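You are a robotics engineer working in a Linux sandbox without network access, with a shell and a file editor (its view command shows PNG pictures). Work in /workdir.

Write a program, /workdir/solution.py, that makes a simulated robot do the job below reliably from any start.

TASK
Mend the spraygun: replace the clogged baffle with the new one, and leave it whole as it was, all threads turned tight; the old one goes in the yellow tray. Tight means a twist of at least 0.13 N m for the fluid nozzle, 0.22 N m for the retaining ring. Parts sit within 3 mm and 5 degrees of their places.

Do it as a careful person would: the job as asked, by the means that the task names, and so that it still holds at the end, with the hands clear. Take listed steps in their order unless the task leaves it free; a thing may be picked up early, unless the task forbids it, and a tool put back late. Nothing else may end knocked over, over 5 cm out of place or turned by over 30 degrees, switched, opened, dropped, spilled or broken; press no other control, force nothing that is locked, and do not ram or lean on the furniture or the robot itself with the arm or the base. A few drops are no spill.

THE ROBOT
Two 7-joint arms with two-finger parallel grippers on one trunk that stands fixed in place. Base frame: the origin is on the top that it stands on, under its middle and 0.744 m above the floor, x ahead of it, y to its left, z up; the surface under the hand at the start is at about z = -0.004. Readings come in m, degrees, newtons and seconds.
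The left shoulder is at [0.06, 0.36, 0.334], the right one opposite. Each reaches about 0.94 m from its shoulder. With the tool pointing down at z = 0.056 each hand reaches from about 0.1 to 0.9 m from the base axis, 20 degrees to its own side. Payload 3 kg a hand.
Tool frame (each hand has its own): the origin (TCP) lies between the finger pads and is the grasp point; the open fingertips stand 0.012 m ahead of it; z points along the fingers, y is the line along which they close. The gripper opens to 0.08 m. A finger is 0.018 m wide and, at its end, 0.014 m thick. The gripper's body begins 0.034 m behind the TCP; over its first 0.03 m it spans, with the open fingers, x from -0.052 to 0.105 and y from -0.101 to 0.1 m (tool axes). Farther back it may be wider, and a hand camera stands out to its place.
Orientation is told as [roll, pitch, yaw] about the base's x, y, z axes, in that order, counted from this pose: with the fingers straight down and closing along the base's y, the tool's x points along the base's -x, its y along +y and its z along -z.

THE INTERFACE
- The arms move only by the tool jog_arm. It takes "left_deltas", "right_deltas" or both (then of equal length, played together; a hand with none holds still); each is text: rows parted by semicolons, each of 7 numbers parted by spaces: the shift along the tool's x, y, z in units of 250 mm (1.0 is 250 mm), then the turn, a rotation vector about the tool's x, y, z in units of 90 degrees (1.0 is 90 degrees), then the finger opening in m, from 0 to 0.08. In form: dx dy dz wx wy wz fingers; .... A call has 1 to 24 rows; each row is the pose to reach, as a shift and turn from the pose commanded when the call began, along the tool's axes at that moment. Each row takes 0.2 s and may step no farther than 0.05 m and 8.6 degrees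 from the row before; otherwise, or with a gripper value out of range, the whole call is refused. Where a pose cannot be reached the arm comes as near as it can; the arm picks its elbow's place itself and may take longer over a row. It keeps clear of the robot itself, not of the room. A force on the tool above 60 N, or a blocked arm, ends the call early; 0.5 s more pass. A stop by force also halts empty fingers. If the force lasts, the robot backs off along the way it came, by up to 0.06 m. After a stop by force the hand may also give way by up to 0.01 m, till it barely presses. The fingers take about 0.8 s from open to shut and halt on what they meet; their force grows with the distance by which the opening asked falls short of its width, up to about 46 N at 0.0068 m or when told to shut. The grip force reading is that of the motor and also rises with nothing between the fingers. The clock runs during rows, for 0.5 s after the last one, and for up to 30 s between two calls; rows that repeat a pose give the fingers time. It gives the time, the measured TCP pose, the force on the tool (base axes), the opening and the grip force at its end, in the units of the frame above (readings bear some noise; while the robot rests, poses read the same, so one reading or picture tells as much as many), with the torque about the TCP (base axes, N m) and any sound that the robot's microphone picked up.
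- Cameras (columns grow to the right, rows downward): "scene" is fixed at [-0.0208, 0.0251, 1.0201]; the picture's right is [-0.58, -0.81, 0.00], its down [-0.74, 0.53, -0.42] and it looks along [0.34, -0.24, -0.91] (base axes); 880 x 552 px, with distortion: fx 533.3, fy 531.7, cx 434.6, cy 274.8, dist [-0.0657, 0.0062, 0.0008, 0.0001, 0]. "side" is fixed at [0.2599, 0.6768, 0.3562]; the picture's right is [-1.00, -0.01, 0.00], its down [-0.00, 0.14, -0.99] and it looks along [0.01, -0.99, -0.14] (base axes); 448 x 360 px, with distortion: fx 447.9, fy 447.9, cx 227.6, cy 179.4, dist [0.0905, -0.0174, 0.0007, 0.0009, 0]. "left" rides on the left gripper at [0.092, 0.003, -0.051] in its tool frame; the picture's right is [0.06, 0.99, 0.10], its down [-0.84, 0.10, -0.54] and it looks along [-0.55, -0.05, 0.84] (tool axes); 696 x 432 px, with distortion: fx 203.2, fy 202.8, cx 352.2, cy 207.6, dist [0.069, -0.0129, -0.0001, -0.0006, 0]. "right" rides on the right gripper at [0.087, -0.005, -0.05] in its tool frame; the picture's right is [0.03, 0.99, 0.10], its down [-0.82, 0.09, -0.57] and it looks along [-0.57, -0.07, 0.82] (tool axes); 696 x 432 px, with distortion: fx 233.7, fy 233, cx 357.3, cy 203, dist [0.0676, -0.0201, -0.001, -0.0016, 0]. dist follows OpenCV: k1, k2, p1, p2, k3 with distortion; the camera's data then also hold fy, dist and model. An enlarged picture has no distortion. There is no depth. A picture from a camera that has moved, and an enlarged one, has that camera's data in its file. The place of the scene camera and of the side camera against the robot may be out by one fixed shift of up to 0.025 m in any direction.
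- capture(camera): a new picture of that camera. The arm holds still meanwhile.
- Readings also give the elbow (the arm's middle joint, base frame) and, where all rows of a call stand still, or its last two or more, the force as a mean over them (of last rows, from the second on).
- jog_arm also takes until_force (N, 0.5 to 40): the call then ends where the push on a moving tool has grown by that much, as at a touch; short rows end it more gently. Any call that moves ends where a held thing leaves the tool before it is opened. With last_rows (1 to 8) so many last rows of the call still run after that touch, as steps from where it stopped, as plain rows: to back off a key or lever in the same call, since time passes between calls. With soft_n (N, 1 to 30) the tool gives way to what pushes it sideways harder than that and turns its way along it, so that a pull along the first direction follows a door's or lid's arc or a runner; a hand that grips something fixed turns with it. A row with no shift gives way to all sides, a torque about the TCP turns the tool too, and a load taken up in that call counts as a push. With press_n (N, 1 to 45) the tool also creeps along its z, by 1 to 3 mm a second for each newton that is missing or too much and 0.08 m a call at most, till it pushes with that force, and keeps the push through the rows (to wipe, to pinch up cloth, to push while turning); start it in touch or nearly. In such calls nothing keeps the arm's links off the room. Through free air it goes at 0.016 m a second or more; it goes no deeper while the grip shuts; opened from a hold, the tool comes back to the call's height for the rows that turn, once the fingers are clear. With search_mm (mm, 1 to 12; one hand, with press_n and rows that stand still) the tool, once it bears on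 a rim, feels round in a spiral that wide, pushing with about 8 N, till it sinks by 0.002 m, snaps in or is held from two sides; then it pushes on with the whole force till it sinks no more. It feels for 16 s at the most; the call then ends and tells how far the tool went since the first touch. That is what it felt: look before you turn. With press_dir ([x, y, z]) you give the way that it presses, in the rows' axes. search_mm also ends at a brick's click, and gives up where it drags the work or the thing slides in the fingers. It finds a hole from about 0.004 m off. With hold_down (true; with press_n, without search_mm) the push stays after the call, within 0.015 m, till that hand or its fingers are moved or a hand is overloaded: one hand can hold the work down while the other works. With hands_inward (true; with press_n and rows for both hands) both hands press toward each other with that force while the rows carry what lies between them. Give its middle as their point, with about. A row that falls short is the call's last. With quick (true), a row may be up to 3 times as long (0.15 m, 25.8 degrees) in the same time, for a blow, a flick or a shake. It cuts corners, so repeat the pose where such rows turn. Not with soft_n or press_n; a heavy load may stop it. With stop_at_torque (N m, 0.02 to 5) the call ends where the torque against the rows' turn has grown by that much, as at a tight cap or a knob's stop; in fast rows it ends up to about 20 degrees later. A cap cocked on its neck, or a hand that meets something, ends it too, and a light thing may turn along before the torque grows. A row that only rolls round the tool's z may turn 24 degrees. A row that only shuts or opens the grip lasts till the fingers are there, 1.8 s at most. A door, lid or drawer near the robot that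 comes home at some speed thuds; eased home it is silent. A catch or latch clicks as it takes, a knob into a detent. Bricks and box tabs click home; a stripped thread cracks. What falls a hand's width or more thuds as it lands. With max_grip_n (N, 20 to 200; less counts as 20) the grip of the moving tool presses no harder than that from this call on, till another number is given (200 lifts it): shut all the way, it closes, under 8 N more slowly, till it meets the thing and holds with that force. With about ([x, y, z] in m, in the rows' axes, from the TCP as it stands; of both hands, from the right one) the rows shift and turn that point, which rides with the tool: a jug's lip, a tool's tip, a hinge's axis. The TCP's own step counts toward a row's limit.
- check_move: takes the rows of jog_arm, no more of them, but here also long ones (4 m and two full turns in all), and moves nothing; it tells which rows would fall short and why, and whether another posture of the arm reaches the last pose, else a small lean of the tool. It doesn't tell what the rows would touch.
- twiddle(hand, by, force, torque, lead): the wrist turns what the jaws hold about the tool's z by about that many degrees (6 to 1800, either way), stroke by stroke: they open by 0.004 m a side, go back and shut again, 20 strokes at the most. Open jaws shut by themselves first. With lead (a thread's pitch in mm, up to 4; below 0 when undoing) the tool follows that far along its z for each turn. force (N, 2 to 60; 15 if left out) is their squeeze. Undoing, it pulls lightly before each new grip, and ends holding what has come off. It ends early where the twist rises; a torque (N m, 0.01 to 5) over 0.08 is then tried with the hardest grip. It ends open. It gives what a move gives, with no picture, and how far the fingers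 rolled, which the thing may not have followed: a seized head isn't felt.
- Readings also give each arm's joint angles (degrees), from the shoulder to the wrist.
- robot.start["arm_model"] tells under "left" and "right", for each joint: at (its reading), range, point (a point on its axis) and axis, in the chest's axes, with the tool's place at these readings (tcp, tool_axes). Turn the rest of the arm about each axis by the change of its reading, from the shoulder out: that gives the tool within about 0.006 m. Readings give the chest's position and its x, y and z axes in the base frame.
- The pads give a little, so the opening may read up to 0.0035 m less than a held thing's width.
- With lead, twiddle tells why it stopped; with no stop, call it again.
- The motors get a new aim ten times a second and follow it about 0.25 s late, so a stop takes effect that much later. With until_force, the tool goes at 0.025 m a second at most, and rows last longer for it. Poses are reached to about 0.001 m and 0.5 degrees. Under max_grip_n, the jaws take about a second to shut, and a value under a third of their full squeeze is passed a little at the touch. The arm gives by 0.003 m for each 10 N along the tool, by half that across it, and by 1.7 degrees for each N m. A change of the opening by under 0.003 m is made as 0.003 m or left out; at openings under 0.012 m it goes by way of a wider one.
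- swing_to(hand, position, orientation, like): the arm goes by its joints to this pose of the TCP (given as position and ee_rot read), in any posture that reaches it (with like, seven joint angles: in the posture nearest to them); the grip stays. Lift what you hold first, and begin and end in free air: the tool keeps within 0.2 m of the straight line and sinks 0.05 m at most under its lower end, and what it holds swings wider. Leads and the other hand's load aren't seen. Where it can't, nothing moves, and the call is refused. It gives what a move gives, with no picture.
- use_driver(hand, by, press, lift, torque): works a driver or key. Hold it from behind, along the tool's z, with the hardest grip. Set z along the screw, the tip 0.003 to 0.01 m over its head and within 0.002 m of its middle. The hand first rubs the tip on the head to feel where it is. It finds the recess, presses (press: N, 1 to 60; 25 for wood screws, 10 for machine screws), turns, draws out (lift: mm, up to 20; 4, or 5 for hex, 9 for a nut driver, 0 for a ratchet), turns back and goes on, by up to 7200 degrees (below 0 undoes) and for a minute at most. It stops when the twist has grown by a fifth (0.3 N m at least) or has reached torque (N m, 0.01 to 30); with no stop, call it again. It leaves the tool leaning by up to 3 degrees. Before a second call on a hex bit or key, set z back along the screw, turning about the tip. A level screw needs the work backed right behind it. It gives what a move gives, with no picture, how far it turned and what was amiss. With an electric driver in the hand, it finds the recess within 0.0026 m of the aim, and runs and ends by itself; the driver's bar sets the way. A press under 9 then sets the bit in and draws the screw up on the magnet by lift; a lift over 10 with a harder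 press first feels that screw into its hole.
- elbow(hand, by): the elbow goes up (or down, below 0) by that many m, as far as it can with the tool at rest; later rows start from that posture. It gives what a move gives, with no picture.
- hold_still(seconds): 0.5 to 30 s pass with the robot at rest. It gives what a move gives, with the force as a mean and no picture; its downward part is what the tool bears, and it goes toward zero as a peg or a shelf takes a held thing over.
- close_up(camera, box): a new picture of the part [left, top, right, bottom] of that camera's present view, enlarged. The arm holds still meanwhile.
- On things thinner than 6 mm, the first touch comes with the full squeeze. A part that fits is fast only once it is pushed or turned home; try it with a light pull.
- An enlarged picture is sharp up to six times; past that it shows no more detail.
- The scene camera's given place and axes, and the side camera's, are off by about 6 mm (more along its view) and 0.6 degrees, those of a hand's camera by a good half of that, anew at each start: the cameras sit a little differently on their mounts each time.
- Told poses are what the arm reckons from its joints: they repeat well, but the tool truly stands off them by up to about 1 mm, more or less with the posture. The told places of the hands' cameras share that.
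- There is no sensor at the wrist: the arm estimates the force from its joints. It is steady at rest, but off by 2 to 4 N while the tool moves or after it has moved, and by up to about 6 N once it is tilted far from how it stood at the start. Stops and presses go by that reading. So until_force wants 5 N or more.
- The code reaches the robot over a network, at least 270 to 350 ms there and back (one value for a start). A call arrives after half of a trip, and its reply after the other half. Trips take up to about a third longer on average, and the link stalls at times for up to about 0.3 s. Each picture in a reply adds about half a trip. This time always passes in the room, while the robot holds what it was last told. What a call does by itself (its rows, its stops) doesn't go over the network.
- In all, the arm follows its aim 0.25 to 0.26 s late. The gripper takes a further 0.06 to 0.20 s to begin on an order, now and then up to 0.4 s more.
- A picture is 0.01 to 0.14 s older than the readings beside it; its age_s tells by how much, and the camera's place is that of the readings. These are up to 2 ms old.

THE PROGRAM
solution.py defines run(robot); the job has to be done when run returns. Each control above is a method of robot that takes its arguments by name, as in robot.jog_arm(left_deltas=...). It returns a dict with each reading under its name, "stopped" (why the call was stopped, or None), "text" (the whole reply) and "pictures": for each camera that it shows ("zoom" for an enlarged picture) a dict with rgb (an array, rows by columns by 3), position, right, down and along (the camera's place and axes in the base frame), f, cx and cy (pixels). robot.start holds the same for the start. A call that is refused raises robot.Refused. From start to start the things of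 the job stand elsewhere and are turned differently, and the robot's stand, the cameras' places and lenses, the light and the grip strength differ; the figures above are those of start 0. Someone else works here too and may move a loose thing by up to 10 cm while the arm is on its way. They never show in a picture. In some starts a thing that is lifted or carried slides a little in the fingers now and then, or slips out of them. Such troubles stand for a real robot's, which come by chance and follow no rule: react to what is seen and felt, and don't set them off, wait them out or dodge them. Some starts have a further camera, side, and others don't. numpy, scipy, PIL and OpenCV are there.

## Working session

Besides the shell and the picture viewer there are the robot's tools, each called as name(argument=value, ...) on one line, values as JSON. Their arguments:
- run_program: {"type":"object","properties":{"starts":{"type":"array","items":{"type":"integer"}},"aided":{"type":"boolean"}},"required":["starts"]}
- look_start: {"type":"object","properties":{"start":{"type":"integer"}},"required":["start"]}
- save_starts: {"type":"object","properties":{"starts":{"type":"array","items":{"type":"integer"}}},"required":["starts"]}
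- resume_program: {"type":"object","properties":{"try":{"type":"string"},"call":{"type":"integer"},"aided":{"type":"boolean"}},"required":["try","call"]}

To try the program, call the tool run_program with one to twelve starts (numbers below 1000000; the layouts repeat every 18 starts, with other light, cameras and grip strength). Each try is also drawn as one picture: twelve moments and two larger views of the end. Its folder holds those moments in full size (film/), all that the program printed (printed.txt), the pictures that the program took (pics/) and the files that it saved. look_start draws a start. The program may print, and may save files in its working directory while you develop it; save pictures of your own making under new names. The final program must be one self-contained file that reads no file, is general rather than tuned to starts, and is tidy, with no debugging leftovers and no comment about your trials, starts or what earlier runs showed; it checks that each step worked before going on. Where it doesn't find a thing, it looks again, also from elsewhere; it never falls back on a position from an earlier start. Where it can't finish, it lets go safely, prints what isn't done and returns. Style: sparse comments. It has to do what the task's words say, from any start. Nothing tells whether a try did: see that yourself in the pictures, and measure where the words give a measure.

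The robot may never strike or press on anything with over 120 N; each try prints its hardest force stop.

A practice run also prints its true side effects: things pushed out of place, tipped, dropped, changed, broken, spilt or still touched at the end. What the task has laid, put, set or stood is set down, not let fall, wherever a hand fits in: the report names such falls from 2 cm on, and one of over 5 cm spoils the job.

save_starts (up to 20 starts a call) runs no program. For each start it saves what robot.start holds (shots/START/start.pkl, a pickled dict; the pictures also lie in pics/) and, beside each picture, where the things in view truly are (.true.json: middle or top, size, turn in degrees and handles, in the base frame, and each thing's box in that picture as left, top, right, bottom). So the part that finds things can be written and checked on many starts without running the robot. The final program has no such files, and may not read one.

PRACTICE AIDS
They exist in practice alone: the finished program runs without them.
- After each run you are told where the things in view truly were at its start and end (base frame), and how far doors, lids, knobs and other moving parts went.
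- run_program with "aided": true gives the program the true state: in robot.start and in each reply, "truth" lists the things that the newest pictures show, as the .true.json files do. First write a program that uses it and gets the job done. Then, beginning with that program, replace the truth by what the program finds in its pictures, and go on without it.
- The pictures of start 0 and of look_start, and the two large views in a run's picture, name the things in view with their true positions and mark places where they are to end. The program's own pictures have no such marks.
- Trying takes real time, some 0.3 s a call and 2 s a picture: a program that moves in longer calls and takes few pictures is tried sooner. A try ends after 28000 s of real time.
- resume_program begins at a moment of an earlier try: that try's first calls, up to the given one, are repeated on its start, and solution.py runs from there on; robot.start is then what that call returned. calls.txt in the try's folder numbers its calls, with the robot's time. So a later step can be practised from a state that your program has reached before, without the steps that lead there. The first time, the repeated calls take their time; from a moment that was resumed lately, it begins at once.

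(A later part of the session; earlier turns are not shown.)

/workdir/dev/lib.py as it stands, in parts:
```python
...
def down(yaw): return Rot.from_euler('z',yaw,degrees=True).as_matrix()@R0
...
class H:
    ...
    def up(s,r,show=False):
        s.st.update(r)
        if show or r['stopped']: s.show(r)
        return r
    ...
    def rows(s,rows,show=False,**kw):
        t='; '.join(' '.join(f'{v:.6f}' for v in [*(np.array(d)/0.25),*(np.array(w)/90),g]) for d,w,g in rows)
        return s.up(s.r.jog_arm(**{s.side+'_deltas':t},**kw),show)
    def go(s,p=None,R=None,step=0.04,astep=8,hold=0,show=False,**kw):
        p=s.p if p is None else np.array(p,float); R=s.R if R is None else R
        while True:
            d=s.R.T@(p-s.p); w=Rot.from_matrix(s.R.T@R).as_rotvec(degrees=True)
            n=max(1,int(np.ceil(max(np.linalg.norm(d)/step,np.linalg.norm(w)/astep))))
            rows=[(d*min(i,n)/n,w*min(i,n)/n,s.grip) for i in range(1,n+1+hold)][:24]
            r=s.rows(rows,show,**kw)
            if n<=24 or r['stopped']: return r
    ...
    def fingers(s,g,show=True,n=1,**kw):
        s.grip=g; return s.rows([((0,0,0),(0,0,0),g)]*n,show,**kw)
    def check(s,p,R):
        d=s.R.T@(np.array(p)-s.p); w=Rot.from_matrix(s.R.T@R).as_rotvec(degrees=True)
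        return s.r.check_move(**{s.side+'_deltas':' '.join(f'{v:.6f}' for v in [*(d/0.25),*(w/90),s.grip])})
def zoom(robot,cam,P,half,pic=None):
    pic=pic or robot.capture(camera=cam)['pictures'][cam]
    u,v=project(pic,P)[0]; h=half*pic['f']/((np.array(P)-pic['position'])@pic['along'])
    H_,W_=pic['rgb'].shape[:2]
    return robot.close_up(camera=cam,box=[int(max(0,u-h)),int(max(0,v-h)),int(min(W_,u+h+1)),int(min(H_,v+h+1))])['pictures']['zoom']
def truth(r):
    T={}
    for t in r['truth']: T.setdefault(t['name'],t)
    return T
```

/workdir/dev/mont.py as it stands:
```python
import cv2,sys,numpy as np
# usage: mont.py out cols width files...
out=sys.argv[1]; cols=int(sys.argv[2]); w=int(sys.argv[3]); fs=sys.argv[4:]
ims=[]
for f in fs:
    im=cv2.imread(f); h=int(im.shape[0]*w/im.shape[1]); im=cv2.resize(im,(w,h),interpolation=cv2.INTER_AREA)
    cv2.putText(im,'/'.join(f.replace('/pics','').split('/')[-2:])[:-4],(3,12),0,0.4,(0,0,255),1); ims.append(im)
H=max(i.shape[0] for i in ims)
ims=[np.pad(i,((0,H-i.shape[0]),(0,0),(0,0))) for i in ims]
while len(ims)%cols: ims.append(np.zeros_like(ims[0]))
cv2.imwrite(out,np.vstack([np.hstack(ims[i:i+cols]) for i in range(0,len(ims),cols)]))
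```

View /workdir/pics/m.jpg

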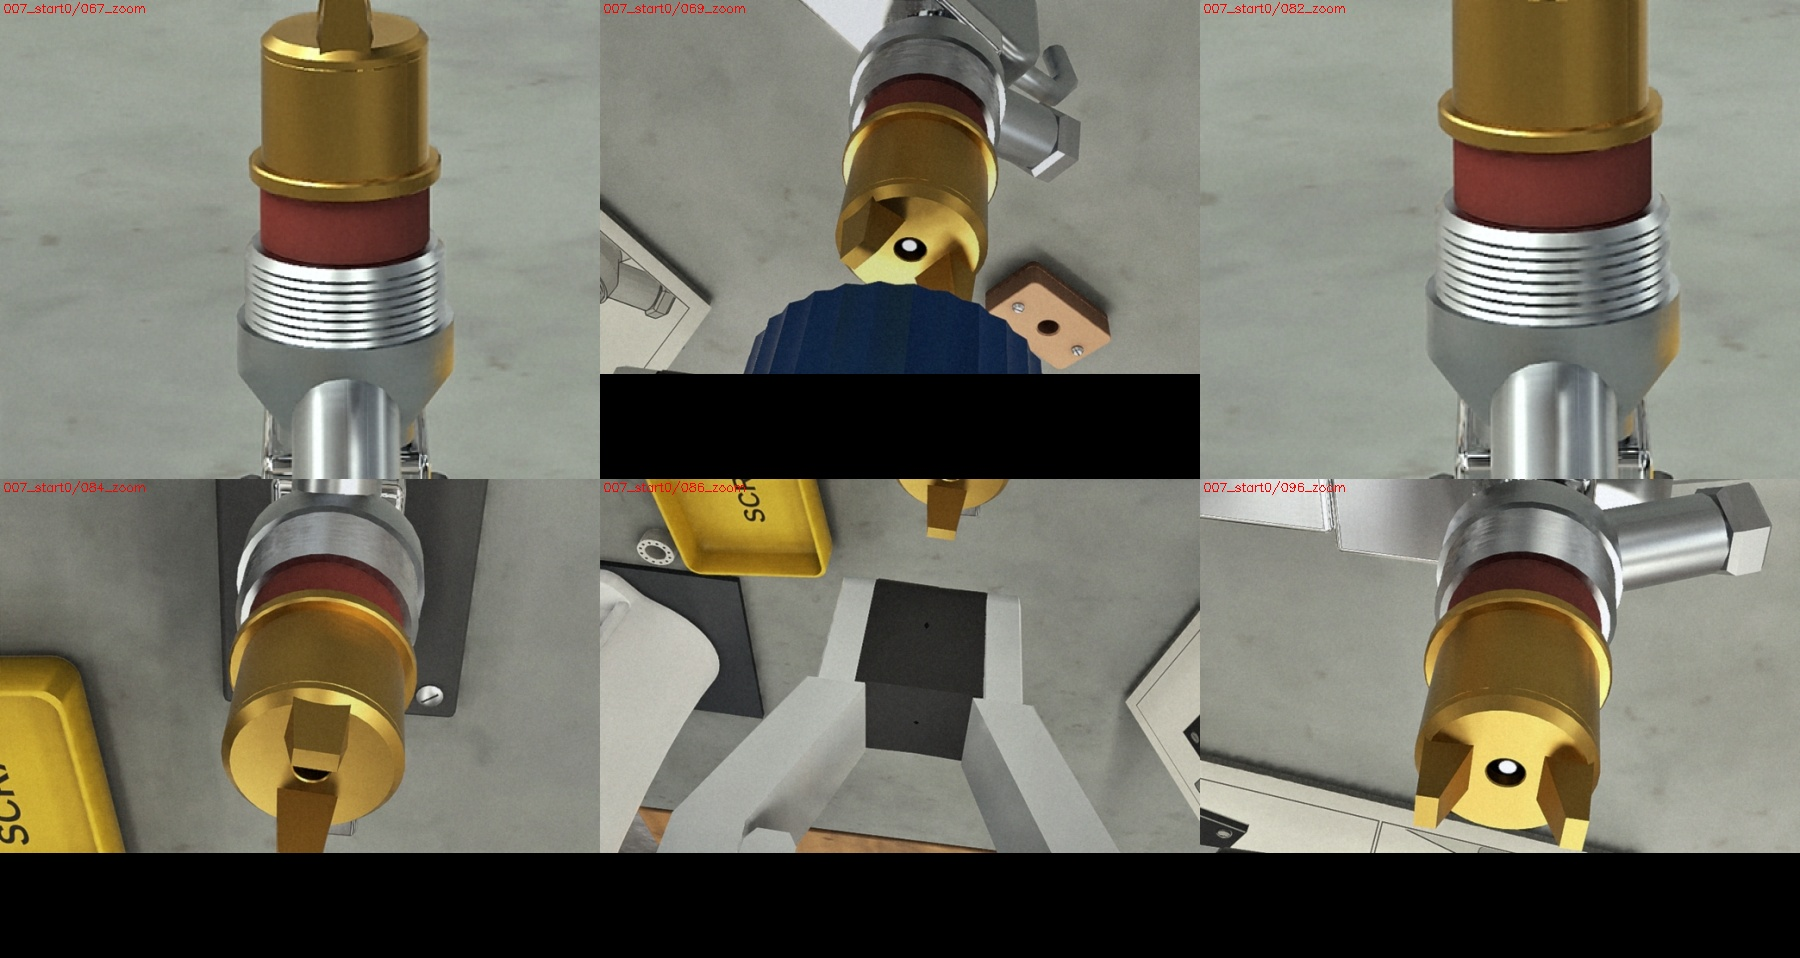

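```bash
cd /workdir; cat > solution.py <<'E'
import sys; sys.path.insert(0,'/workdir/dev')
from lib import *
def run(robot):
    st={}; L=H(robot,'left',st); L.grip=0
    g=np.array([0.299,0.026,0.138])
    zoom(robot,'side',g+[0,0,0.02],0.035)
    for i in range(12):
        L.rows([((0,0,-0.002 if i<6 else -0.006),(0,0,0),0)])
        r=robot.capture(camera='side')
        c=truth(r)['air cap']
        print(L.p,L.F,st['left_grip_width'],st['left_grip_force'],c['centre'],c['yaw'],c['tilt'])
    zoom(robot,'side',g+[0,0,0.005],0.03)
    zoom(robot,'left',g+[0,0,0.005],0.03)
    zoom(robot,'left',L.p,0.03)
E
```

```text
(no output)
```

resume_program(try="007_start0", call=63, aided=true)

```text
start 0: the program ran to its end; ended at 221 s after 32 calls; force stops 0; side effects: gun air cap is still touched; picture: runs/008_start0/film.png
truly, at the start (base frame, m): baffle middle [0.107, -0.232, 0.002], turned -63.0 degrees; air cap middle [0.299, 0.026, 0.159], turned -87.0 degrees; retaining ring middle [0.299, 0.026, 0.138], turned -87.0 degrees; yellow tray top [0.174, -0.162, 0.0], turned 98.0 degrees; leaflet middle [0.584, -0.147, 0.135], turned -100.0 degrees
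truly, at the end (base frame, m): baffle middle [0.107, -0.232, 0.002], turned -63.0 degrees; air cap middle [0.299, 0.026, 0.207], turned -87.0 degrees; fluid nozzle middle [0.299, 0.026, 0.15], turned 149.0 degrees; retaining ring middle [0.33, 0.16, 0.008], turned 0.0 degrees; clogged baffle middle [0.299, 0.026, 0.139], turned -87.0 degrees; yellow tray top [0.174, -0.162, 0.0], turned 98.0 degrees; yellow tray middle [0.174, -0.162, 0.008], turned 98.0 degrees; leaflet middle [0.584, -0.147, 0.135], turned -100.0 degrees
[0.2982 0.0258 0.163 ] [-0.2  0.7 -0.8] 0.0242 18.2 [0.298, 0.026, 0.161] -87.0 0
[0.2982 0.0258 0.1648] [-0.3  0.6 -1. ] 0.0242 18.3 [0.298, 0.026, 0.163] -87.0 0
[0.2982 0.0259 0.1668] [-0.4  0.2 -0.9] 0.0242 17.7 [0.298, 0.026, 0.164] -87.0 0
[0.2983 0.0255 0.1685] [-0.4 -0.1 -1.2] 0.0242 17.7 [0.298, 0.026, 0.166] -87.0 0
[0.2987 0.0254 0.1708] [-0.8  0.4 -0.6] 0.0242 18.4 [0.299, 0.026, 0.169] -87.0 0
[0.2985 0.0254 0.1726] [-0.6  0.6 -1.4] 0.0242 18.8 [0.299, 0.026, 0.17] -87.0 0
[0.2986 0.0255 0.1794] [-0.5  0.5 -0.9] 0.0242 17.8 [0.299, 0.026, 0.177] -87.0 0
[0.2984 0.0259 0.185 ] [-0.7  0.2 -2.1] 0.0242 18.3 [0.298, 0.026, 0.183] -87.0 0
[0.2986 0.0255 0.1912] [-0.2  0.9 -0.9] 0.0242 18.1 [0.299, 0.026, 0.189] -87.0 0
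[0.2983 0.026  0.1967] [-0.2  0.7 -0.8] 0.0242 18.2 [0.298, 0.026, 0.194] -87.0 0
[0.2982 0.0261 0.2028] [ 0.1  1.  -0.9] 0.0242 18.1 [0.298, 0.026, 0.201] -87.0 0
[0.299  0.0257 0.2092] [ 0.   0.3 -1.5] 0.0242 18.2 [0.299, 0.026, 0.207] -87.0 0
```

```bash
cd /workdir; tail -3 runs/008_start0/calls.txt; python3 dev/mont.py pics/m.jpg 2 700 runs/008_start0/pics/*zoom.png
cat > solution.py <<'E'
import sys; sys.path.insert(0,'/workdir/dev')
from lib import *
def run(robot):
    st={}; L=H(robot,'left',st); L.up(robot.hold_still(seconds=0.5)); L.grip=0
    g=np.array([0.299,0.026,0.138])
    L.go([0.36,0.10,0.21],down(-90))
    L.go([0.36,0.10,0.03],down(-90))
    r=L.go([0.36,0.10,0.0],until_force=6,step=0.003,show=True)
    L.fingers(0.04)
    L.go([0.36,0.10,0.21])
    r=L.go([g[0],g[1],0.19],down(0))
    r=robot.capture(camera='left')
    for t in r['truth'][:5]: print(t)
    zoom(robot,'left',g+[0,0,0.005],0.02)
    r=L.go([g[0],g[1],0.1585],down(0),step=0.01)
    L.fingers(0.0)
    zoom(robot,'side',g+[0,0,0.01],0.025)
    r=L.up(robot.twiddle(hand='left',by=-720,force=30,lead=-1.0),True)
    print(truth(r)['fluid nozzle'])
    zoom(robot,'side',g+[0,0,0.01],0.025)
E
```

```text
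93 219.3 s close_up
94 219.8 s capture
95 220.3 s close_up
```

View /workdir/pics/m.jpg

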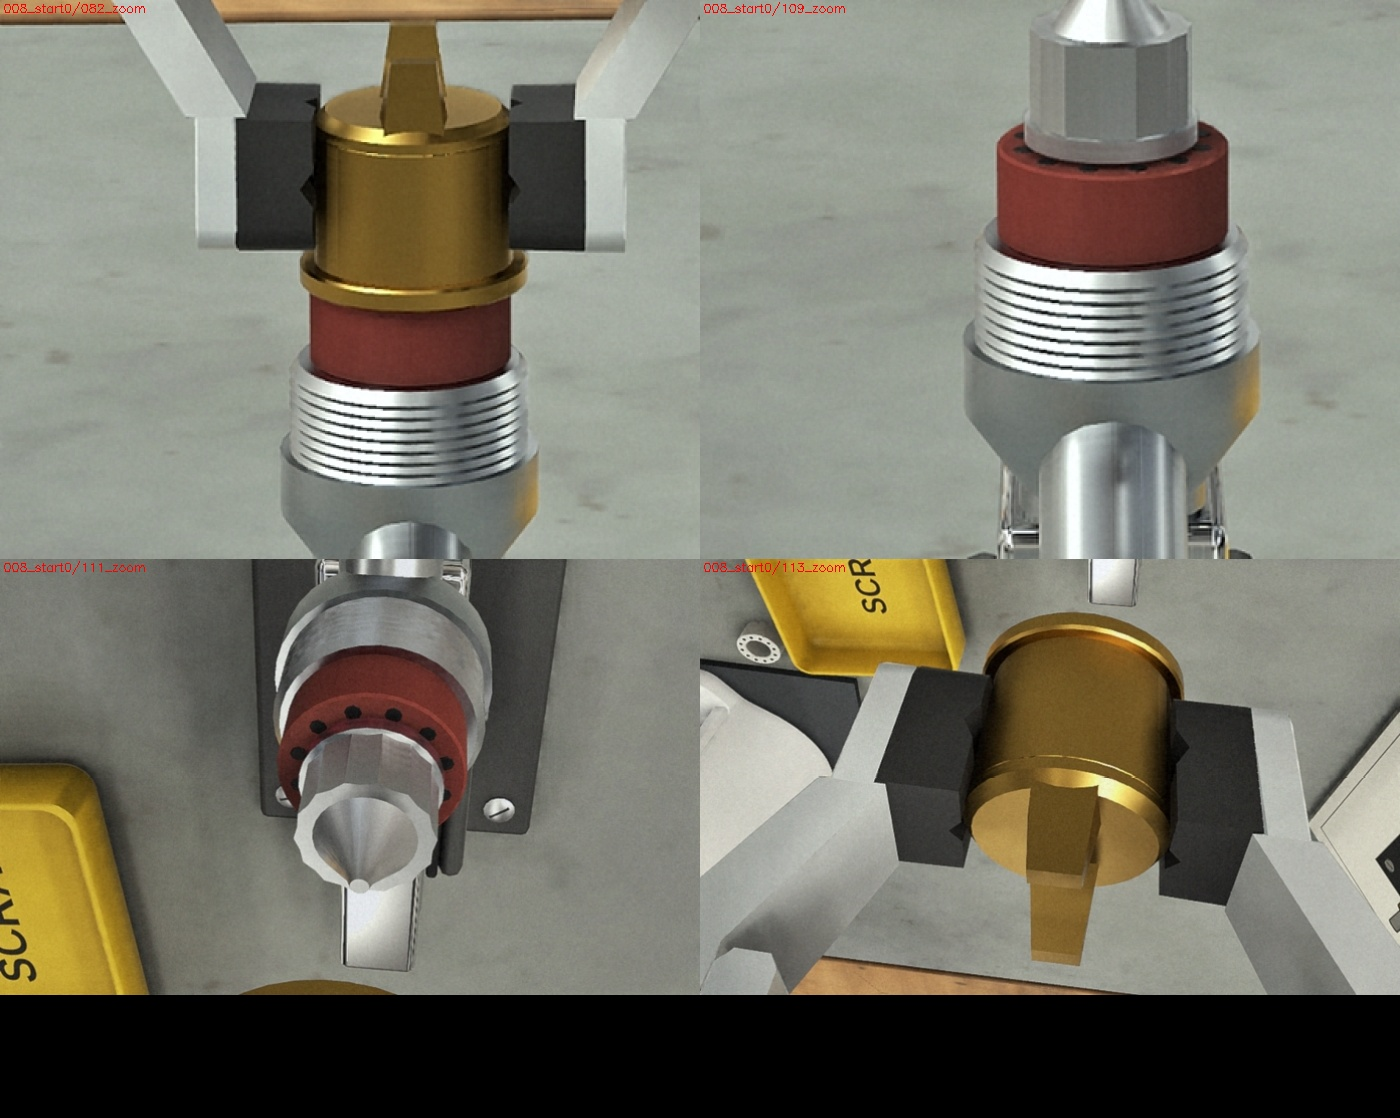

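resume_program(try="008_start0", call=95, aided=true)

```text
start 0: the program ran to its end; ended at 300 s after 17 calls; force stops 0; side effects: the hand isn't clear of gun baffle old; picture: runs/009_start0/film.png
truly, at the start (base frame, m): baffle middle [0.107, -0.232, 0.002], turned -63.0 degrees; air cap middle [0.299, 0.026, 0.159], turned -87.0 degrees; retaining ring middle [0.299, 0.026, 0.138], turned -87.0 degrees; yellow tray top [0.174, -0.162, 0.0], turned 98.0 degrees; leaflet middle [0.584, -0.147, 0.135], turned -100.0 degrees
truly, at the end (base frame, m): baffle middle [0.107, -0.232, 0.002], turned -63.0 degrees; air cap middle [0.36, 0.099, 0.012], turned -87.0 degrees; fluid nozzle middle [0.299, 0.026, 0.152], turned 148.0 degrees; retaining ring middle [0.33, 0.16, 0.008], turned 0.0 degrees; clogged baffle middle [0.299, 0.026, 0.139], turned -87.0 degrees; yellow tray top [0.174, -0.162, 0.0], turned 98.0 degrees; yellow tray middle [0.174, -0.162, 0.008], turned 98.0 degrees; leaflet middle [0.584, -0.147, 0.135], turned -100.0 degrees
 time_s: 227.6 | position: [0.3599, 0.0985, 0.0138] | ee_rot: [0.0, 0.0, -89.9] | force: [-1.1, 1.1, 0.1] | moment: [-0.27, -0.01, 0.0] | grip_width: 0.0242 | grip_force: 17.7 | joint angles: [40.7, 21.9, 0.1, 153.1, -1.1, 4.9, -48.0] | left joints allow a turn about the tool's z of: [210.0, -220.0] | stopped in row 8 (left hand): the force on the tool changed by as much as was asked; the commanded pose now lies on the row's line, as far along as the tool got
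 time_s: 229.0 | position: [0.3599, 0.0985, 0.0137] | ee_rot: [0.0, 0.0, -89.9] | force: [-0.8, 1.2, 0.1] | mean force: [-0.87, 1.13, 0.12] | moment: [-0.28, 0.02, 0.0] | grip_width: 0.0403 | grip_force: 0.1 | joint angles: [40.8, 22.0, 0.1, 153.1, -1.1, 4.9, -48.0] | left joints allow a turn about the tool's z of: [210.0, -220.0]
{'name': 'baffle', 'centre': [0.107, -0.232, 0.002], 'size': [0.025, 0.025, 0.01], 'yaw': -63.0, 'tilt': 0, 'foot_top_z': [-0.004, 0.007]}
{'name': 'air cap', 'centre': [0.36, 0.099, 0.012], 'size': [0.028, 0.028, 0.031], 'yaw': -87.0, 'tilt': 0, 'foot_top_z': [-0.004, 0.027]}
{'name': 'fluid nozzle', 'centre': [0.299, 0.026, 0.15], 'size': [0.019, 0.019, 0.03], 'yaw': 149.0, 'tilt': 0, 'foot_top_z': [0.135, 0.165]}
{'name': 'retaining ring', 'centre': [0.33, 0.16, 0.008], 'size': [0.038, 0.038, 0.024], 'yaw': 0.0, 'tilt': 0, 'foot_top_z': [-0.004, 0.02]}
{'name': 'clogged baffle', 'centre': [0.299, 0.026, 0.139], 'size': [0.025, 0.025, 0.01], 'yaw': -87.0, 'tilt': 0, 'foot_top_z': [0.133, 0.144]}
 time_s: 239.6 | position: [0.299, 0.0258, 0.1589] | ee_rot: [0.1, 0.1, -0.2] | force: [-0.5, 0.8, 0.6] | mean force: [-0.44, 0.54, 0.56] | moment: [-0.14, -0.09, -0.15] | grip_width: 0.0167 | grip_force: 16.5 | joint angles: [32.1, -4.8, 22.9, 154.0, 3.6, 30.6, 51.6] | left joints allow a turn about the tool's z of: [260.0, -70.0]
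 time_s: 298.9 | position: [0.299, 0.0257, 0.1608] | ee_rot: [0.0, -0.1, -0.6] | force: [-0.2, 0.0, 0.3] | mean force: [-0.29, 0.03, 0.39] | moment: [-0.21, -0.11, -0.08] | grip_width: 0.0273 | grip_force: 0.0 | joint angles: [27.8, -5.3, 27.4, 154.0, 4.7, 30.8, 50.4] | fingers rolled: -720.0 | strokes: 5
{'name': 'fluid nozzle', 'centre': [0.299, 0.026, 0.152], 'size': [0.019, 0.019, 0.03], 'yaw': 148.0, 'tilt': 0, 'foot_top_z': [0.137, 0.167]}
```

```bash
cd /workdir; tail -3 runs/009_start0/calls.txt
cat > solution.py <<'E'
import sys; sys.path.insert(0,'/workdir/dev')
from lib import *
def run(robot):
    st={}; L=H(robot,'left',st); L.up(robot.hold_still(seconds=0.5)); L.grip=0
    g=np.array([0.299,0.026,0.138])
    for i in range(3):
        r=L.up(robot.twiddle(hand='left',by=-720,force=30,lead=-1.0),True)
        print(truth(r)['fluid nozzle'])
        if r['stopped']: break
    L.go([g[0],g[1],0.185],step=0.005)
    zoom(robot,'side',g+[0,0,0.025],0.03)
    L.go([g[0],g[1],0.205],step=0.005)
    zoom(robot,'left',g+[0,0,0.005],0.02)
    zoom(robot,'left',L.p+[0,0,-0.01],0.02)
    d=np.array([0.5465,-0.0533,-0.8357])+(356.7+594.8)/2028.9*np.array([-0.0596,0.993,-0.1023])+(201.8-1424.5)/2028.9*np.array([0.8353,0.1058,0.5395])
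    c=np.array([0.3888,0.0684,0.4639]); b=c+d*(0.012-c[2])/d[2]; print(b)
    L.go([b[0],b[1],0.205],down(-90))
    L.go([b[0],b[1],0.08],down(-90))
    zoom(robot,'left',b,0.03)
    zoom(robot,'scene',b,0.04)
    L.go([b[0],b[1],0.08],down(0))
    zoom(robot,'left',b,0.03)
E
```

```text
110 298.9 s twiddle
111 299.3 s capture
112 299.7 s close_up
```

resume_program(try="009_start0", call=110, aided=true)

```text
start 0: the program ran to its end; ended at 337 s after 19 calls; force stops 0; side effects: gun nozzle is still touched; picture: runs/010_start0/film.png
truly, at the start (base frame, m): baffle middle [0.107, -0.232, 0.002], turned -63.0 degrees; air cap middle [0.299, 0.026, 0.159], turned -87.0 degrees; retaining ring middle [0.299, 0.026, 0.138], turned -87.0 degrees; yellow tray top [0.174, -0.162, 0.0], turned 98.0 degrees; leaflet middle [0.584, -0.147, 0.135], turned -100.0 degrees
truly, at the end (base frame, m): baffle middle [0.107, -0.232, 0.002], turned -63.0 degrees; air cap middle [0.36, 0.099, 0.012], turned -87.0 degrees; fluid nozzle middle [0.394, 0.199, 0.071], turned -30.0 degrees; retaining ring middle [0.33, 0.16, 0.008], turned 0.0 degrees; clogged baffle middle [0.299, 0.026, 0.139], turned -87.0 degrees; yellow tray top [0.174, -0.162, 0.0], turned 98.0 degrees; cleaner tin middle [0.653, 0.422, 0.056], turned -46.0 degrees; leaflet middle [0.584, -0.147, 0.135], turned -100.0 degrees; yellow tray middle [0.174, -0.162, 0.008], turned 98.0 degrees
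 time_s: 318.2 | position: [0.2984, 0.0259, 0.1659] | ee_rot: [-0.2, -0.1, 49.6] | force: [-0.1, 0.8, 0.5] | moment: [-0.13, -0.16, -0.06] | grip_width: 0.0164 | grip_force: 26.2 | joint angles: [23.8, -6.6, 31.8, 154.1, 6.4, 31.6, 99.6] | fingers rolled: -230.0 | strokes: 2 | stopped: it has come off its thread and is still held
{'name': 'fluid nozzle', 'centre': [0.298, 0.026, 0.157], 'size': [0.019, 0.019, 0.03], 'yaw': 19.0, 'tilt': 0, 'foot_top_z': [0.142, 0.172]}
[0.3945 0.1987 0.012 ]
```

```bash
cd /workdir; tail -1 runs/010_start0/calls.txt; python3 dev/mont.py pics/m.jpg 3 600 runs/010_start0/pics/*zoom.png
```

```text
129 336.5 s close_up
```

View /workdir/pics/m.jpg

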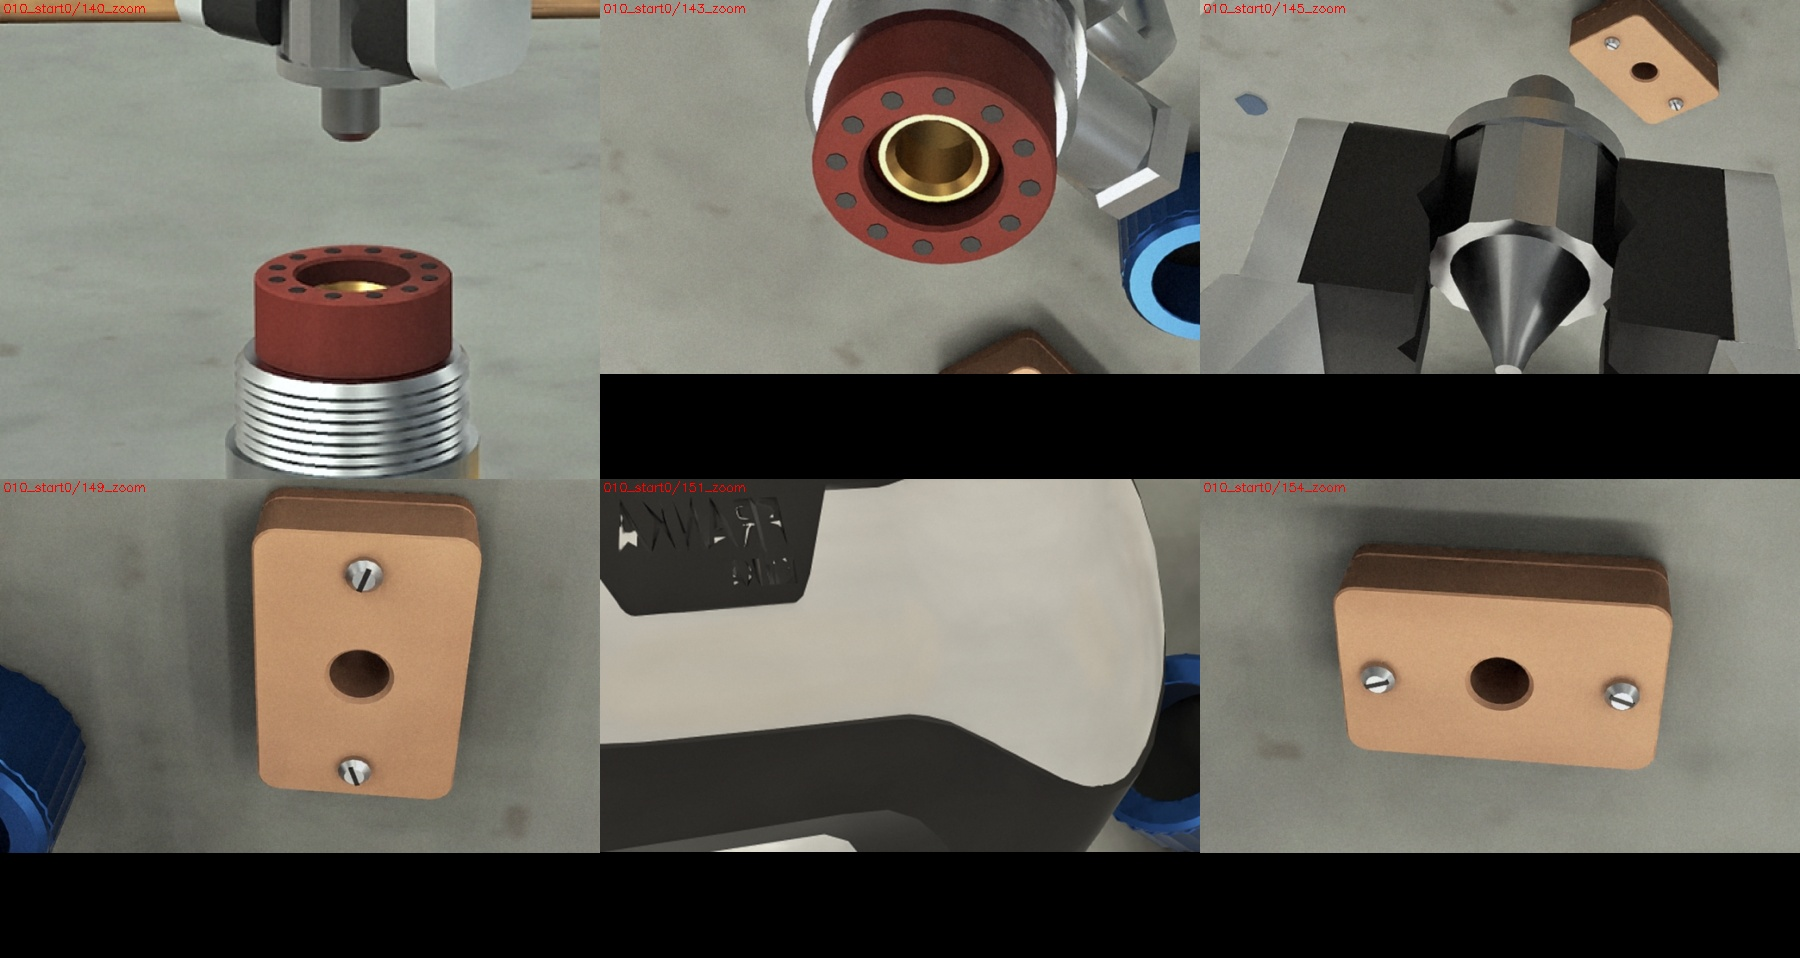

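```bash
cd /workdir; cat > /tmp/a.py <<'E'
import json,numpy as np
A=np.zeros((3,3));b=np.zeros(3)
for n,(u,v) in {'149':(361.5,197),'154':(299.5,204)}.items():
    p=json.load(open(f'runs/010_start0/pics/{n}_zoom.json')); u*=1.16;v*=1.16
    d=np.array(p['along'])+(u-p['cx'])/p['f']*np.array(p['right'])+(v-p['cy'])/p['f']*np.array(p['down']); c=np.array(p['position'])
    for z in (0.008,0.012): print(c+d*(z-c[2])/d[2])
    d/=np.linalg.norm(d); M=np.eye(3)-np.outer(d,d);A+=M;b+=M@c
print(np.linalg.solve(A,b))
E
python3 /tmp/a.py
```

```text
[0.40479987 0.19514783 0.008     ]
[0.40467064 0.19826099 0.012     ]
[0.40065134 0.1983991  0.008     ]
[0.39743404 0.19859767 0.012     ]
[0.40345664 0.19689994 0.00730328]
```

```bash
cd /workdir; 
cat > solution.py <<'E'
import sys; sys.path.insert(0,'/workdir/dev')
from lib import *
def run(robot):
    st={}; L=H(robot,'left',st); L.up(robot.hold_still(seconds=0.5)); L.grip=0
    def T(n):
        t=truth(robot.capture(camera='left')); t=t.get(n); print('TRUE',t and (n,t['centre'],t['yaw'],t['tilt'],t['foot_top_z']))
    g=np.array([0.299,0.026,0.138]); b=[0.4035,0.197]
    L.go([b[0],b[1],0.04],down(0))
    L.go([b[0],b[1],0.015],until_force=6,step=0.002,show=True)
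    T('fluid nozzle')
    zoom(robot,'left',L.p+[0,0,-0.01],0.02)
    L.fingers(0.035,show=False)
    T('fluid nozzle')
    L.go([b[0],b[1],0.2],down(0))
    L.grip=0.04
    L.go([g[0],g[1],0.2],down(0))
    L.go([g[0],g[1],0.147],down(0),step=0.015)
    L.fingers(0)
    zoom(robot,'side',g+[0,0,0.01],0.025)
    L.go([g[0],g[1],0.16],step=0.003,show=True)
    L.go([g[0],g[1],0.19],step=0.005)
    T('clogged baffle')
    zoom(robot,'side',g+[0,0,0.0],0.025)
    zoom(robot,'left',g+[0,0,0.0],0.02)
    zoom(robot,'left',L.p+[0,0,-0.01],0.02)
    L.go([0.174,-0.162,0.19],down(-90),show=True)
    L.go([0.174,-0.162,0.03],down(-90))
    L.go([0.174,-0.162,0.0],until_force=6,step=0.003,show=True)
    L.fingers(0.04,show=False)
    L.go([0.174,-0.162,0.1],down(-90))
    for y in (-135,-90,-45,0,45): print(y,L.check([0.107,-0.232,0.01],down(y))['text'])
    R=H(robot,'right',st)
    for y in (-45,0,45,90,135): print(y,R.check([0.107,-0.232,0.01],down(y))['text'])
E
```

```text
(no output)
```

resume_program(try="010_start0", call=129, aided=true)

```text
start 0: the program ran to its end; ended at 374 s after 38 calls; force stops 0; side effects: none; picture: runs/011_start0/film.png
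truly, at the start (base frame, m): baffle middle [0.107, -0.232, 0.002], turned -63.0 degrees; air cap middle [0.299, 0.026, 0.159], turned -87.0 degrees; retaining ring middle [0.299, 0.026, 0.138], turned -87.0 degrees; yellow tray top [0.174, -0.162, 0.0], turned 98.0 degrees; leaflet middle [0.584, -0.147, 0.135], turned -100.0 degrees
truly, at the end (base frame, m): baffle middle [0.107, -0.232, 0.002], turned -63.0 degrees; air cap middle [0.36, 0.099, 0.012], turned -87.0 degrees; fluid nozzle middle [0.401, 0.196, 0.016], turned -26.0 degrees; retaining ring middle [0.33, 0.16, 0.008], turned 0.0 degrees; clogged baffle middle [0.174, -0.161, 0.005], turned -178.0 degrees; yellow tray top [0.174, -0.162, 0.0], turned 98.0 degrees; yellow tray middle [0.174, -0.162, 0.008], turned 98.0 degrees; leaflet middle [0.584, -0.147, 0.135], turned -100.0 degrees
, 1.0] | moment: [-0.1, 0.04, 0.05] | grip_width: 0.0245 | grip_force: 17.6 | joint angles: [74.6, 9.3, 3.1, 129.7, -0.5, 41.0, -11.8] | left joints allow a turn about the tool's z of: [200.0, -130.0]
 time_s: 368.4 | position: [0.174, -0.1623, 0.0135] | ee_rot: [0.1, 0.0, -90.2] | force: [0.5, 0.3, 1.1] | moment: [-0.03, 0.18, 0.24] | grip_width: 0.0245 | grip_force: 16.7 | joint angles: [75.9, 32.8, 1.5, 127.7, -2.8, 19.6, -10.4] | left joints allow a turn about the tool's z of: [240.0, -160.0] | stopped in row 8 (left hand): the force on the tool changed by as much as was asked; the commanded pose now lies on the row's line, as far along as the tool got
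-135 left hand would fall short: row 1 (row 1: the arm would meet the robot's body; short by 0.033 m and 11.0 degrees; no clear posture reaches the last pose from here; it does with the tool turned by [-30.0, 0.0, 0.0] degrees about the base axes)
-90 left hand would fall short: row 1 (row 1: the arm would meet the robot's body; short by 0.033 m and 0.0 degrees; no clear posture reaches the last pose from here; it does with the tool turned by [-30.0, 0.0, 0.0] degrees about the base axes)
-45 left hand would fall short: row 1 (row 1: the arm would meet the robot's body; short by 0.059 m and 20.0 degrees; no clear posture reaches the last pose from here)
0 left hand would fall short: row 1 (row 1: the arm would meet the robot's body; short by 0.082 m and 56.0 degrees; no clear posture reaches the last pose from here)
45 left hand would fall short: row 1 (row 1: the arm would meet the robot's body; short by 0.092 m and 95.0 degrees; no clear posture reaches the last pose from here)
-45 right hand would fall short: row 1 (row 1: the arm would meet the robot's body; short by 0.287 m and 23.0 degrees; no clear posture reaches the last pose from here)
0 right hand would fall short: row 1 (row 1: the arm would meet the robot's body; short by 0.287 m and 0.0 degrees; no clear posture reaches the last pose from here)
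45 right hand would fall short: row 1 (row 1: the arm would meet the robot's body; short by 0.287 m and 23.0 degrees; no clear posture reaches the last pose from here)
90 right hand would fall short: row 1 (row 1: the arm would meet the robot's body; short by 0.286 m and 45.0 degrees; no clear posture reaches the last pose from here)
135 right hand would fall short: row 1 (row 1: the arm would meet the robot's body; short by 0.286 m and 66.0 degrees; no clear posture reaches the last pose from here)
```

```bash
cd /workdir; cat > dev/pr.sh <<'E'
#!/bin/bash
sed -E "s/\| (left|right) joints allow[^|]*//; s/\| mean force[^|]*//; s/the force on the tool changed by as much as was asked; the commanded pose now lies on the row's line, as far along as the tool got/TOUCH/; s/time_s: //; s/position/p/; s/joint angles/q/" "$@"
E
chmod +x dev/pr.sh; dev/pr.sh runs/011_start0/printed.txt | head -7; tail -1 runs/011_start0/calls.txt; python3 dev/mont.py pics/m.jpg 3 600 runs/011_start0/pics/*zoom.png
```

```text
 341.3 | p: [0.4034, 0.1964, 0.0332] | ee_rot: [0.0, -0.2, -0.2] | force: [-0.5, 0.3, 0.2] | moment: [-0.15, -0.18, -0.09] | grip_width: 0.0167 | grip_force: 19.2 | q: [40.1, 17.2, -9.3, 156.6, 22.3, 6.8, 8.8] | stopped in row 6 (left hand): TOUCH
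TRUE ('fluid nozzle', [0.403, 0.197, 0.025], -24.0, 0, [0.01, 0.039])
TRUE ('fluid nozzle', [0.401, 0.196, 0.016], -26.0, 0, [0.002, 0.031])
 352.3 | p: [0.3, 0.0263, 0.1472] | ee_rot: [0.0, -0.4, -0.1] | force: [-0.9, 0.3, 1.4] | moment: [-0.1, -0.11, 0.19] | grip_width: 0.0245 | grip_force: 16.7 | q: [59.0, -2.6, -4.8, 154.4, -1.1, 27.9, 55.1] 
 355.1 | p: [0.2987, 0.026, 0.1598] | ee_rot: [-0.1, -0.4, -0.1] | force: [-0.2, 0.9, 0.6] | moment: [-0.02, 0.11, -0.1] | grip_width: 0.0245 | grip_force: 17.1 | q: [58.9, -4.8, -4.6, 154.3, -1.4, 30.1, 55.4] 
TRUE ('clogged baffle', [0.298, 0.026, 0.182], -88.0, 0, [0.176, 0.187])
 364.1 | p: [0.1741, -0.1621, 0.1895] | ee_rot: [-0.2, 0.0, -89.7] | force: [0.0, 0.8, 1.0] | moment: [-0.1, 0.04, 0.05] | grip_width: 0.0245 | grip_force: 17.6 | q: [74.6, 9.3, 3.1, 129.7, -0.5, 41.0, -11.8] 
167 374.3 s check_move
```

View /workdir/pics/m.jpg

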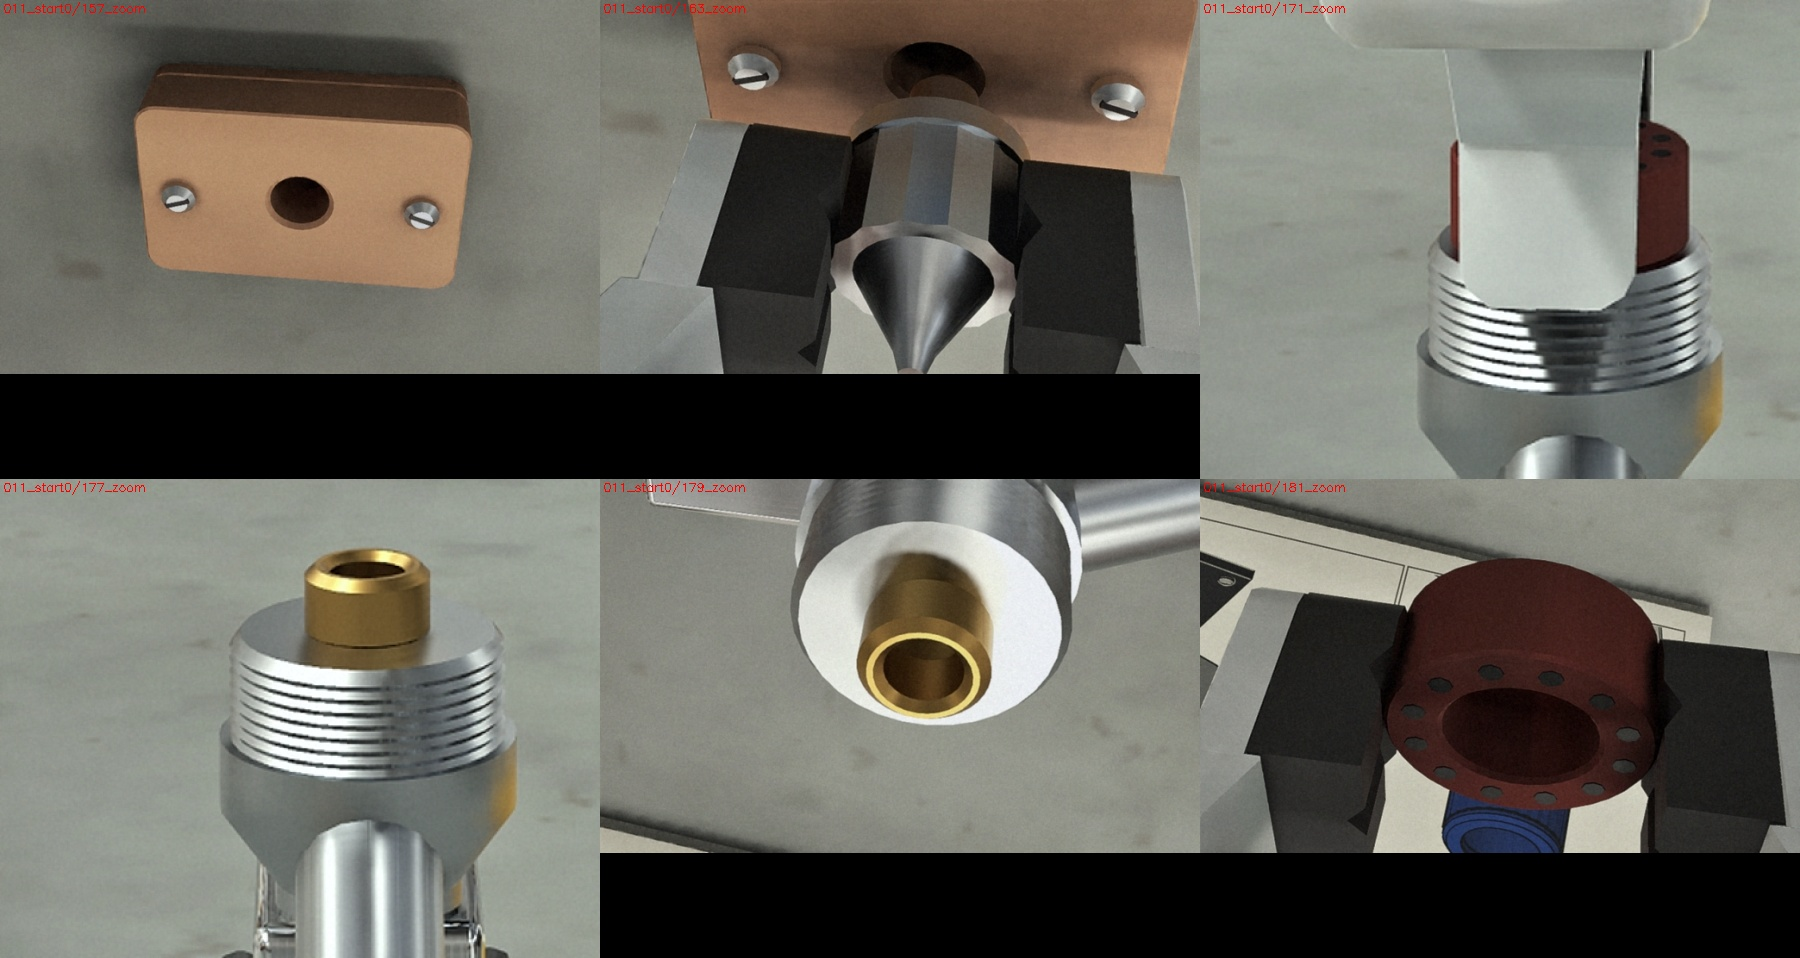

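```bash
cd /workdir; 
cat > solution.py <<'E'
import sys; sys.path.insert(0,'/workdir/dev')
from lib import *
def run(robot):
    st={}; L=H(robot,'left',st); L.up(robot.hold_still(seconds=0.5)); L.grip=0.04
    def T(n,cam='left'):
        t=truth(robot.capture(camera=cam)); t=t.get(n); print('TRUE',t and (n,t['centre'],t['yaw'],t['tilt'],t['foot_top_z'])); return t
    g=np.array([0.299,0.026,0.138]); b=[0.401,0.196]
    n=np.array([0.107,-0.232,0.003])
    for tl in (10,15,20,25,30):
        R=Rot.from_euler('x',-tl,degrees=True).as_matrix()@down(-90)
        p=n-R[:,2]*0.010
        t=L.check(p,R)['text']; print(tl,t)
        if 'every' in t: break
    L.go(p-R[:,2]*0.06,R)
    L.go(p,R,until_force=6,step=0.005,show=True)
    L.fingers(0)
    zoom(robot,'left',L.p+[0,0,-0.01],0.02)
    L.go(p-R[:,2]*0.06,R,step=0.01)
    T('baffle')
    L.go([0.17,-0.05,0.07],R)
    L.go([0.17,-0.05,0.025],R)
    L.go([0.17,-0.05,0.0],R,until_force=6,step=0.003,show=True)
    L.fingers(0.04,show=False)
    L.go([0.17,-0.05,0.06],R)
    c=T('baffle')['centre']
    L.go([c[0],c[1],0.05],down(0))
    L.go([c[0],c[1],0.0105],down(0),step=0.01)
    L.fingers(0)
    L.go([c[0],c[1],0.19],down(0),step=0.02)
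    L.go([g[0],g[1],0.19],down(0))
    L.go([g[0],g[1],0.16],down(0))
    T('baffle')
    L.go([g[0],g[1],0.14],down(0),until_force=6,step=0.002,show=True)
    T('baffle')
    L.fingers(0.035,show=False)
    T('baffle')
    L.go([g[0],g[1],0.19],down(0))
    L.go([b[0],b[1],0.19],down(0))
    L.go([b[0],b[1],0.05],down(0))
    L.go([b[0],b[1],0.0255],down(0),step=0.01)
    L.fingers(0)
    L.go([b[0],b[1],0.19],down(0),step=0.02)
    L.go([g[0],g[1],0.19],down(0))
    L.go([g[0],g[1],0.172],down(0))
    T('fluid nozzle')
    L.go([g[0],g[1],0.155],down(0),until_force=6,step=0.002,show=True)
    T('fluid nozzle')
    zoom(robot,'side',g+[0,0,0.01],0.025)
E
```

```text
(no output)
```

resume_program(try="011_start0", call=157, aided=true)

```text
start 0: the program ran to its end; ended at 429 s after 41 calls; force stops 0; side effects: gun nozzle is still touched; picture: runs/012_start0/film.png
truly, at the start (base frame, m): baffle middle [0.107, -0.232, 0.002], turned -63.0 degrees; air cap middle [0.299, 0.026, 0.159], turned -87.0 degrees; retaining ring middle [0.299, 0.026, 0.138], turned -87.0 degrees; yellow tray top [0.174, -0.162, 0.0], turned 98.0 degrees; leaflet middle [0.584, -0.147, 0.135], turned -100.0 degrees
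truly, at the end (base frame, m): baffle middle [0.102, -0.232, 0.002], turned -62.0 degrees; air cap middle [0.36, 0.099, 0.012], turned -87.0 degrees; fluid nozzle middle [0.299, 0.026, 0.152], turned -25.0 degrees; retaining ring middle [0.33, 0.16, 0.008], turned 0.0 degrees; clogged baffle middle [0.158, -0.163, 0.005], turned 178.0 degrees; yellow tray top [0.156, -0.164, 0.0], turned 95.0 degrees; yellow tray middle [0.156, -0.164, 0.008], turned 95.0 degrees; leaflet middle [0.584, -0.147, 0.135], turned -100.0 degrees
.0, 0, [-0.004, 0.007])
 time_s: 389.2 | position: [0.1703, -0.0501, 0.011] | ee_rot: [-0.1, -19.8, -90.1] | force: [-0.9, 2.3, 3.3] | moment: [-0.14, -0.07, 0.13] | grip_width: 0.0 | grip_force: 35.4 | joint angles: [64.3, 30.1, 4.6, 155.4, -12.7, -24.3, -9.8] | left joints allow a turn about the tool's z of: [240.0, -190.0] | stopped in row 6 (left hand): the force on the tool changed by as much as was asked; the commanded pose now lies on the row's line, as far along as the tool got
TRUE ('baffle', [0.102, -0.232, 0.002], -62.0, 0, [-0.004, 0.007])
 time_s: 399.0 | position: [0.1252, -0.1702, 0.0542] | ee_rot: [-4.1, -6.2, -29.9] | force: [-0.8, 0.9, 0.0] | mean force: [-0.79, 0.92, 0.05] | moment: [-0.19, -0.11, 0.07] | grip_width: 0.0 | grip_force: 35.3 | joint angles: [89.5, 26.2, -5.8, 133.9, -0.5, 13.1, 54.8] | left joints allow a turn about the tool's z of: [150.0, -80.0]
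TRUE ('baffle', [0.102, -0.232, 0.002], -62.0, 0, [-0.004, 0.007])
 time_s: 406.1 | position: [0.299, 0.0259, 0.1532] | ee_rot: [0.0, -0.4, 0.1] | force: [-1.4, 0.1, 0.5] | moment: [-0.07, -0.13, 0.14] | grip_width: 0.0 | grip_force: 35.3 | joint angles: [72.7, -3.8, -18.6, 154.3, -3.1, 29.1, 56.9] | left joints allow a turn about the tool's z of: [270.0, -60.0] | stopped in row 5 (left hand): the force on the tool changed by as much as was asked; the commanded pose now lies on the row's line, as far along as the tool got
TRUE ('baffle', [0.102, -0.232, 0.002], -62.0, 0, [-0.004, 0.007])
TRUE ('baffle', [0.102, -0.232, 0.002], -62.0, 0, [-0.004, 0.007])
 time_s: 417.1 | position: [0.4009, 0.1953, 0.025] | ee_rot: [0.2, -0.2, 0.3] | force: [-0.5, 0.6, 0.8] | mean force: [-0.57, 0.72, 0.68] | moment: [-0.17, -0.03, -0.01] | grip_width: 0.0167 | grip_force: 17.5 | joint angles: [47.7, 19.7, -13.4, 155.0, 36.7, 7.1, -1.1] | left joints allow a turn about the tool's z of: [280.0, -140.0]
TRUE ('fluid nozzle', [0.299, 0.025, 0.163], -26.0, 1, [0.148, 0.178])
 time_s: 426.9 | position: [0.2994, 0.0257, 0.1615] | ee_rot: [0.3, -0.1, 0.0] | force: [-0.5, -0.5, 0.9] | moment: [-0.01, -0.11, 0.26] | grip_width: 0.0167 | grip_force: 18.3 | joint angles: [73.8, -5.1, -19.9, 153.9, -3.7, 31.1, 57.2] | left joints allow a turn about the tool's z of: [270.0, -60.0] | stopped in row 7 (left hand): the force on the tool changed by as much as was asked; the commanded pose now lies on the row's line, as far along as the tool got
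TRUE ('fluid nozzle', [0.299, 0.026, 0.152], -25.0, 0, [0.137, 0.167])
```

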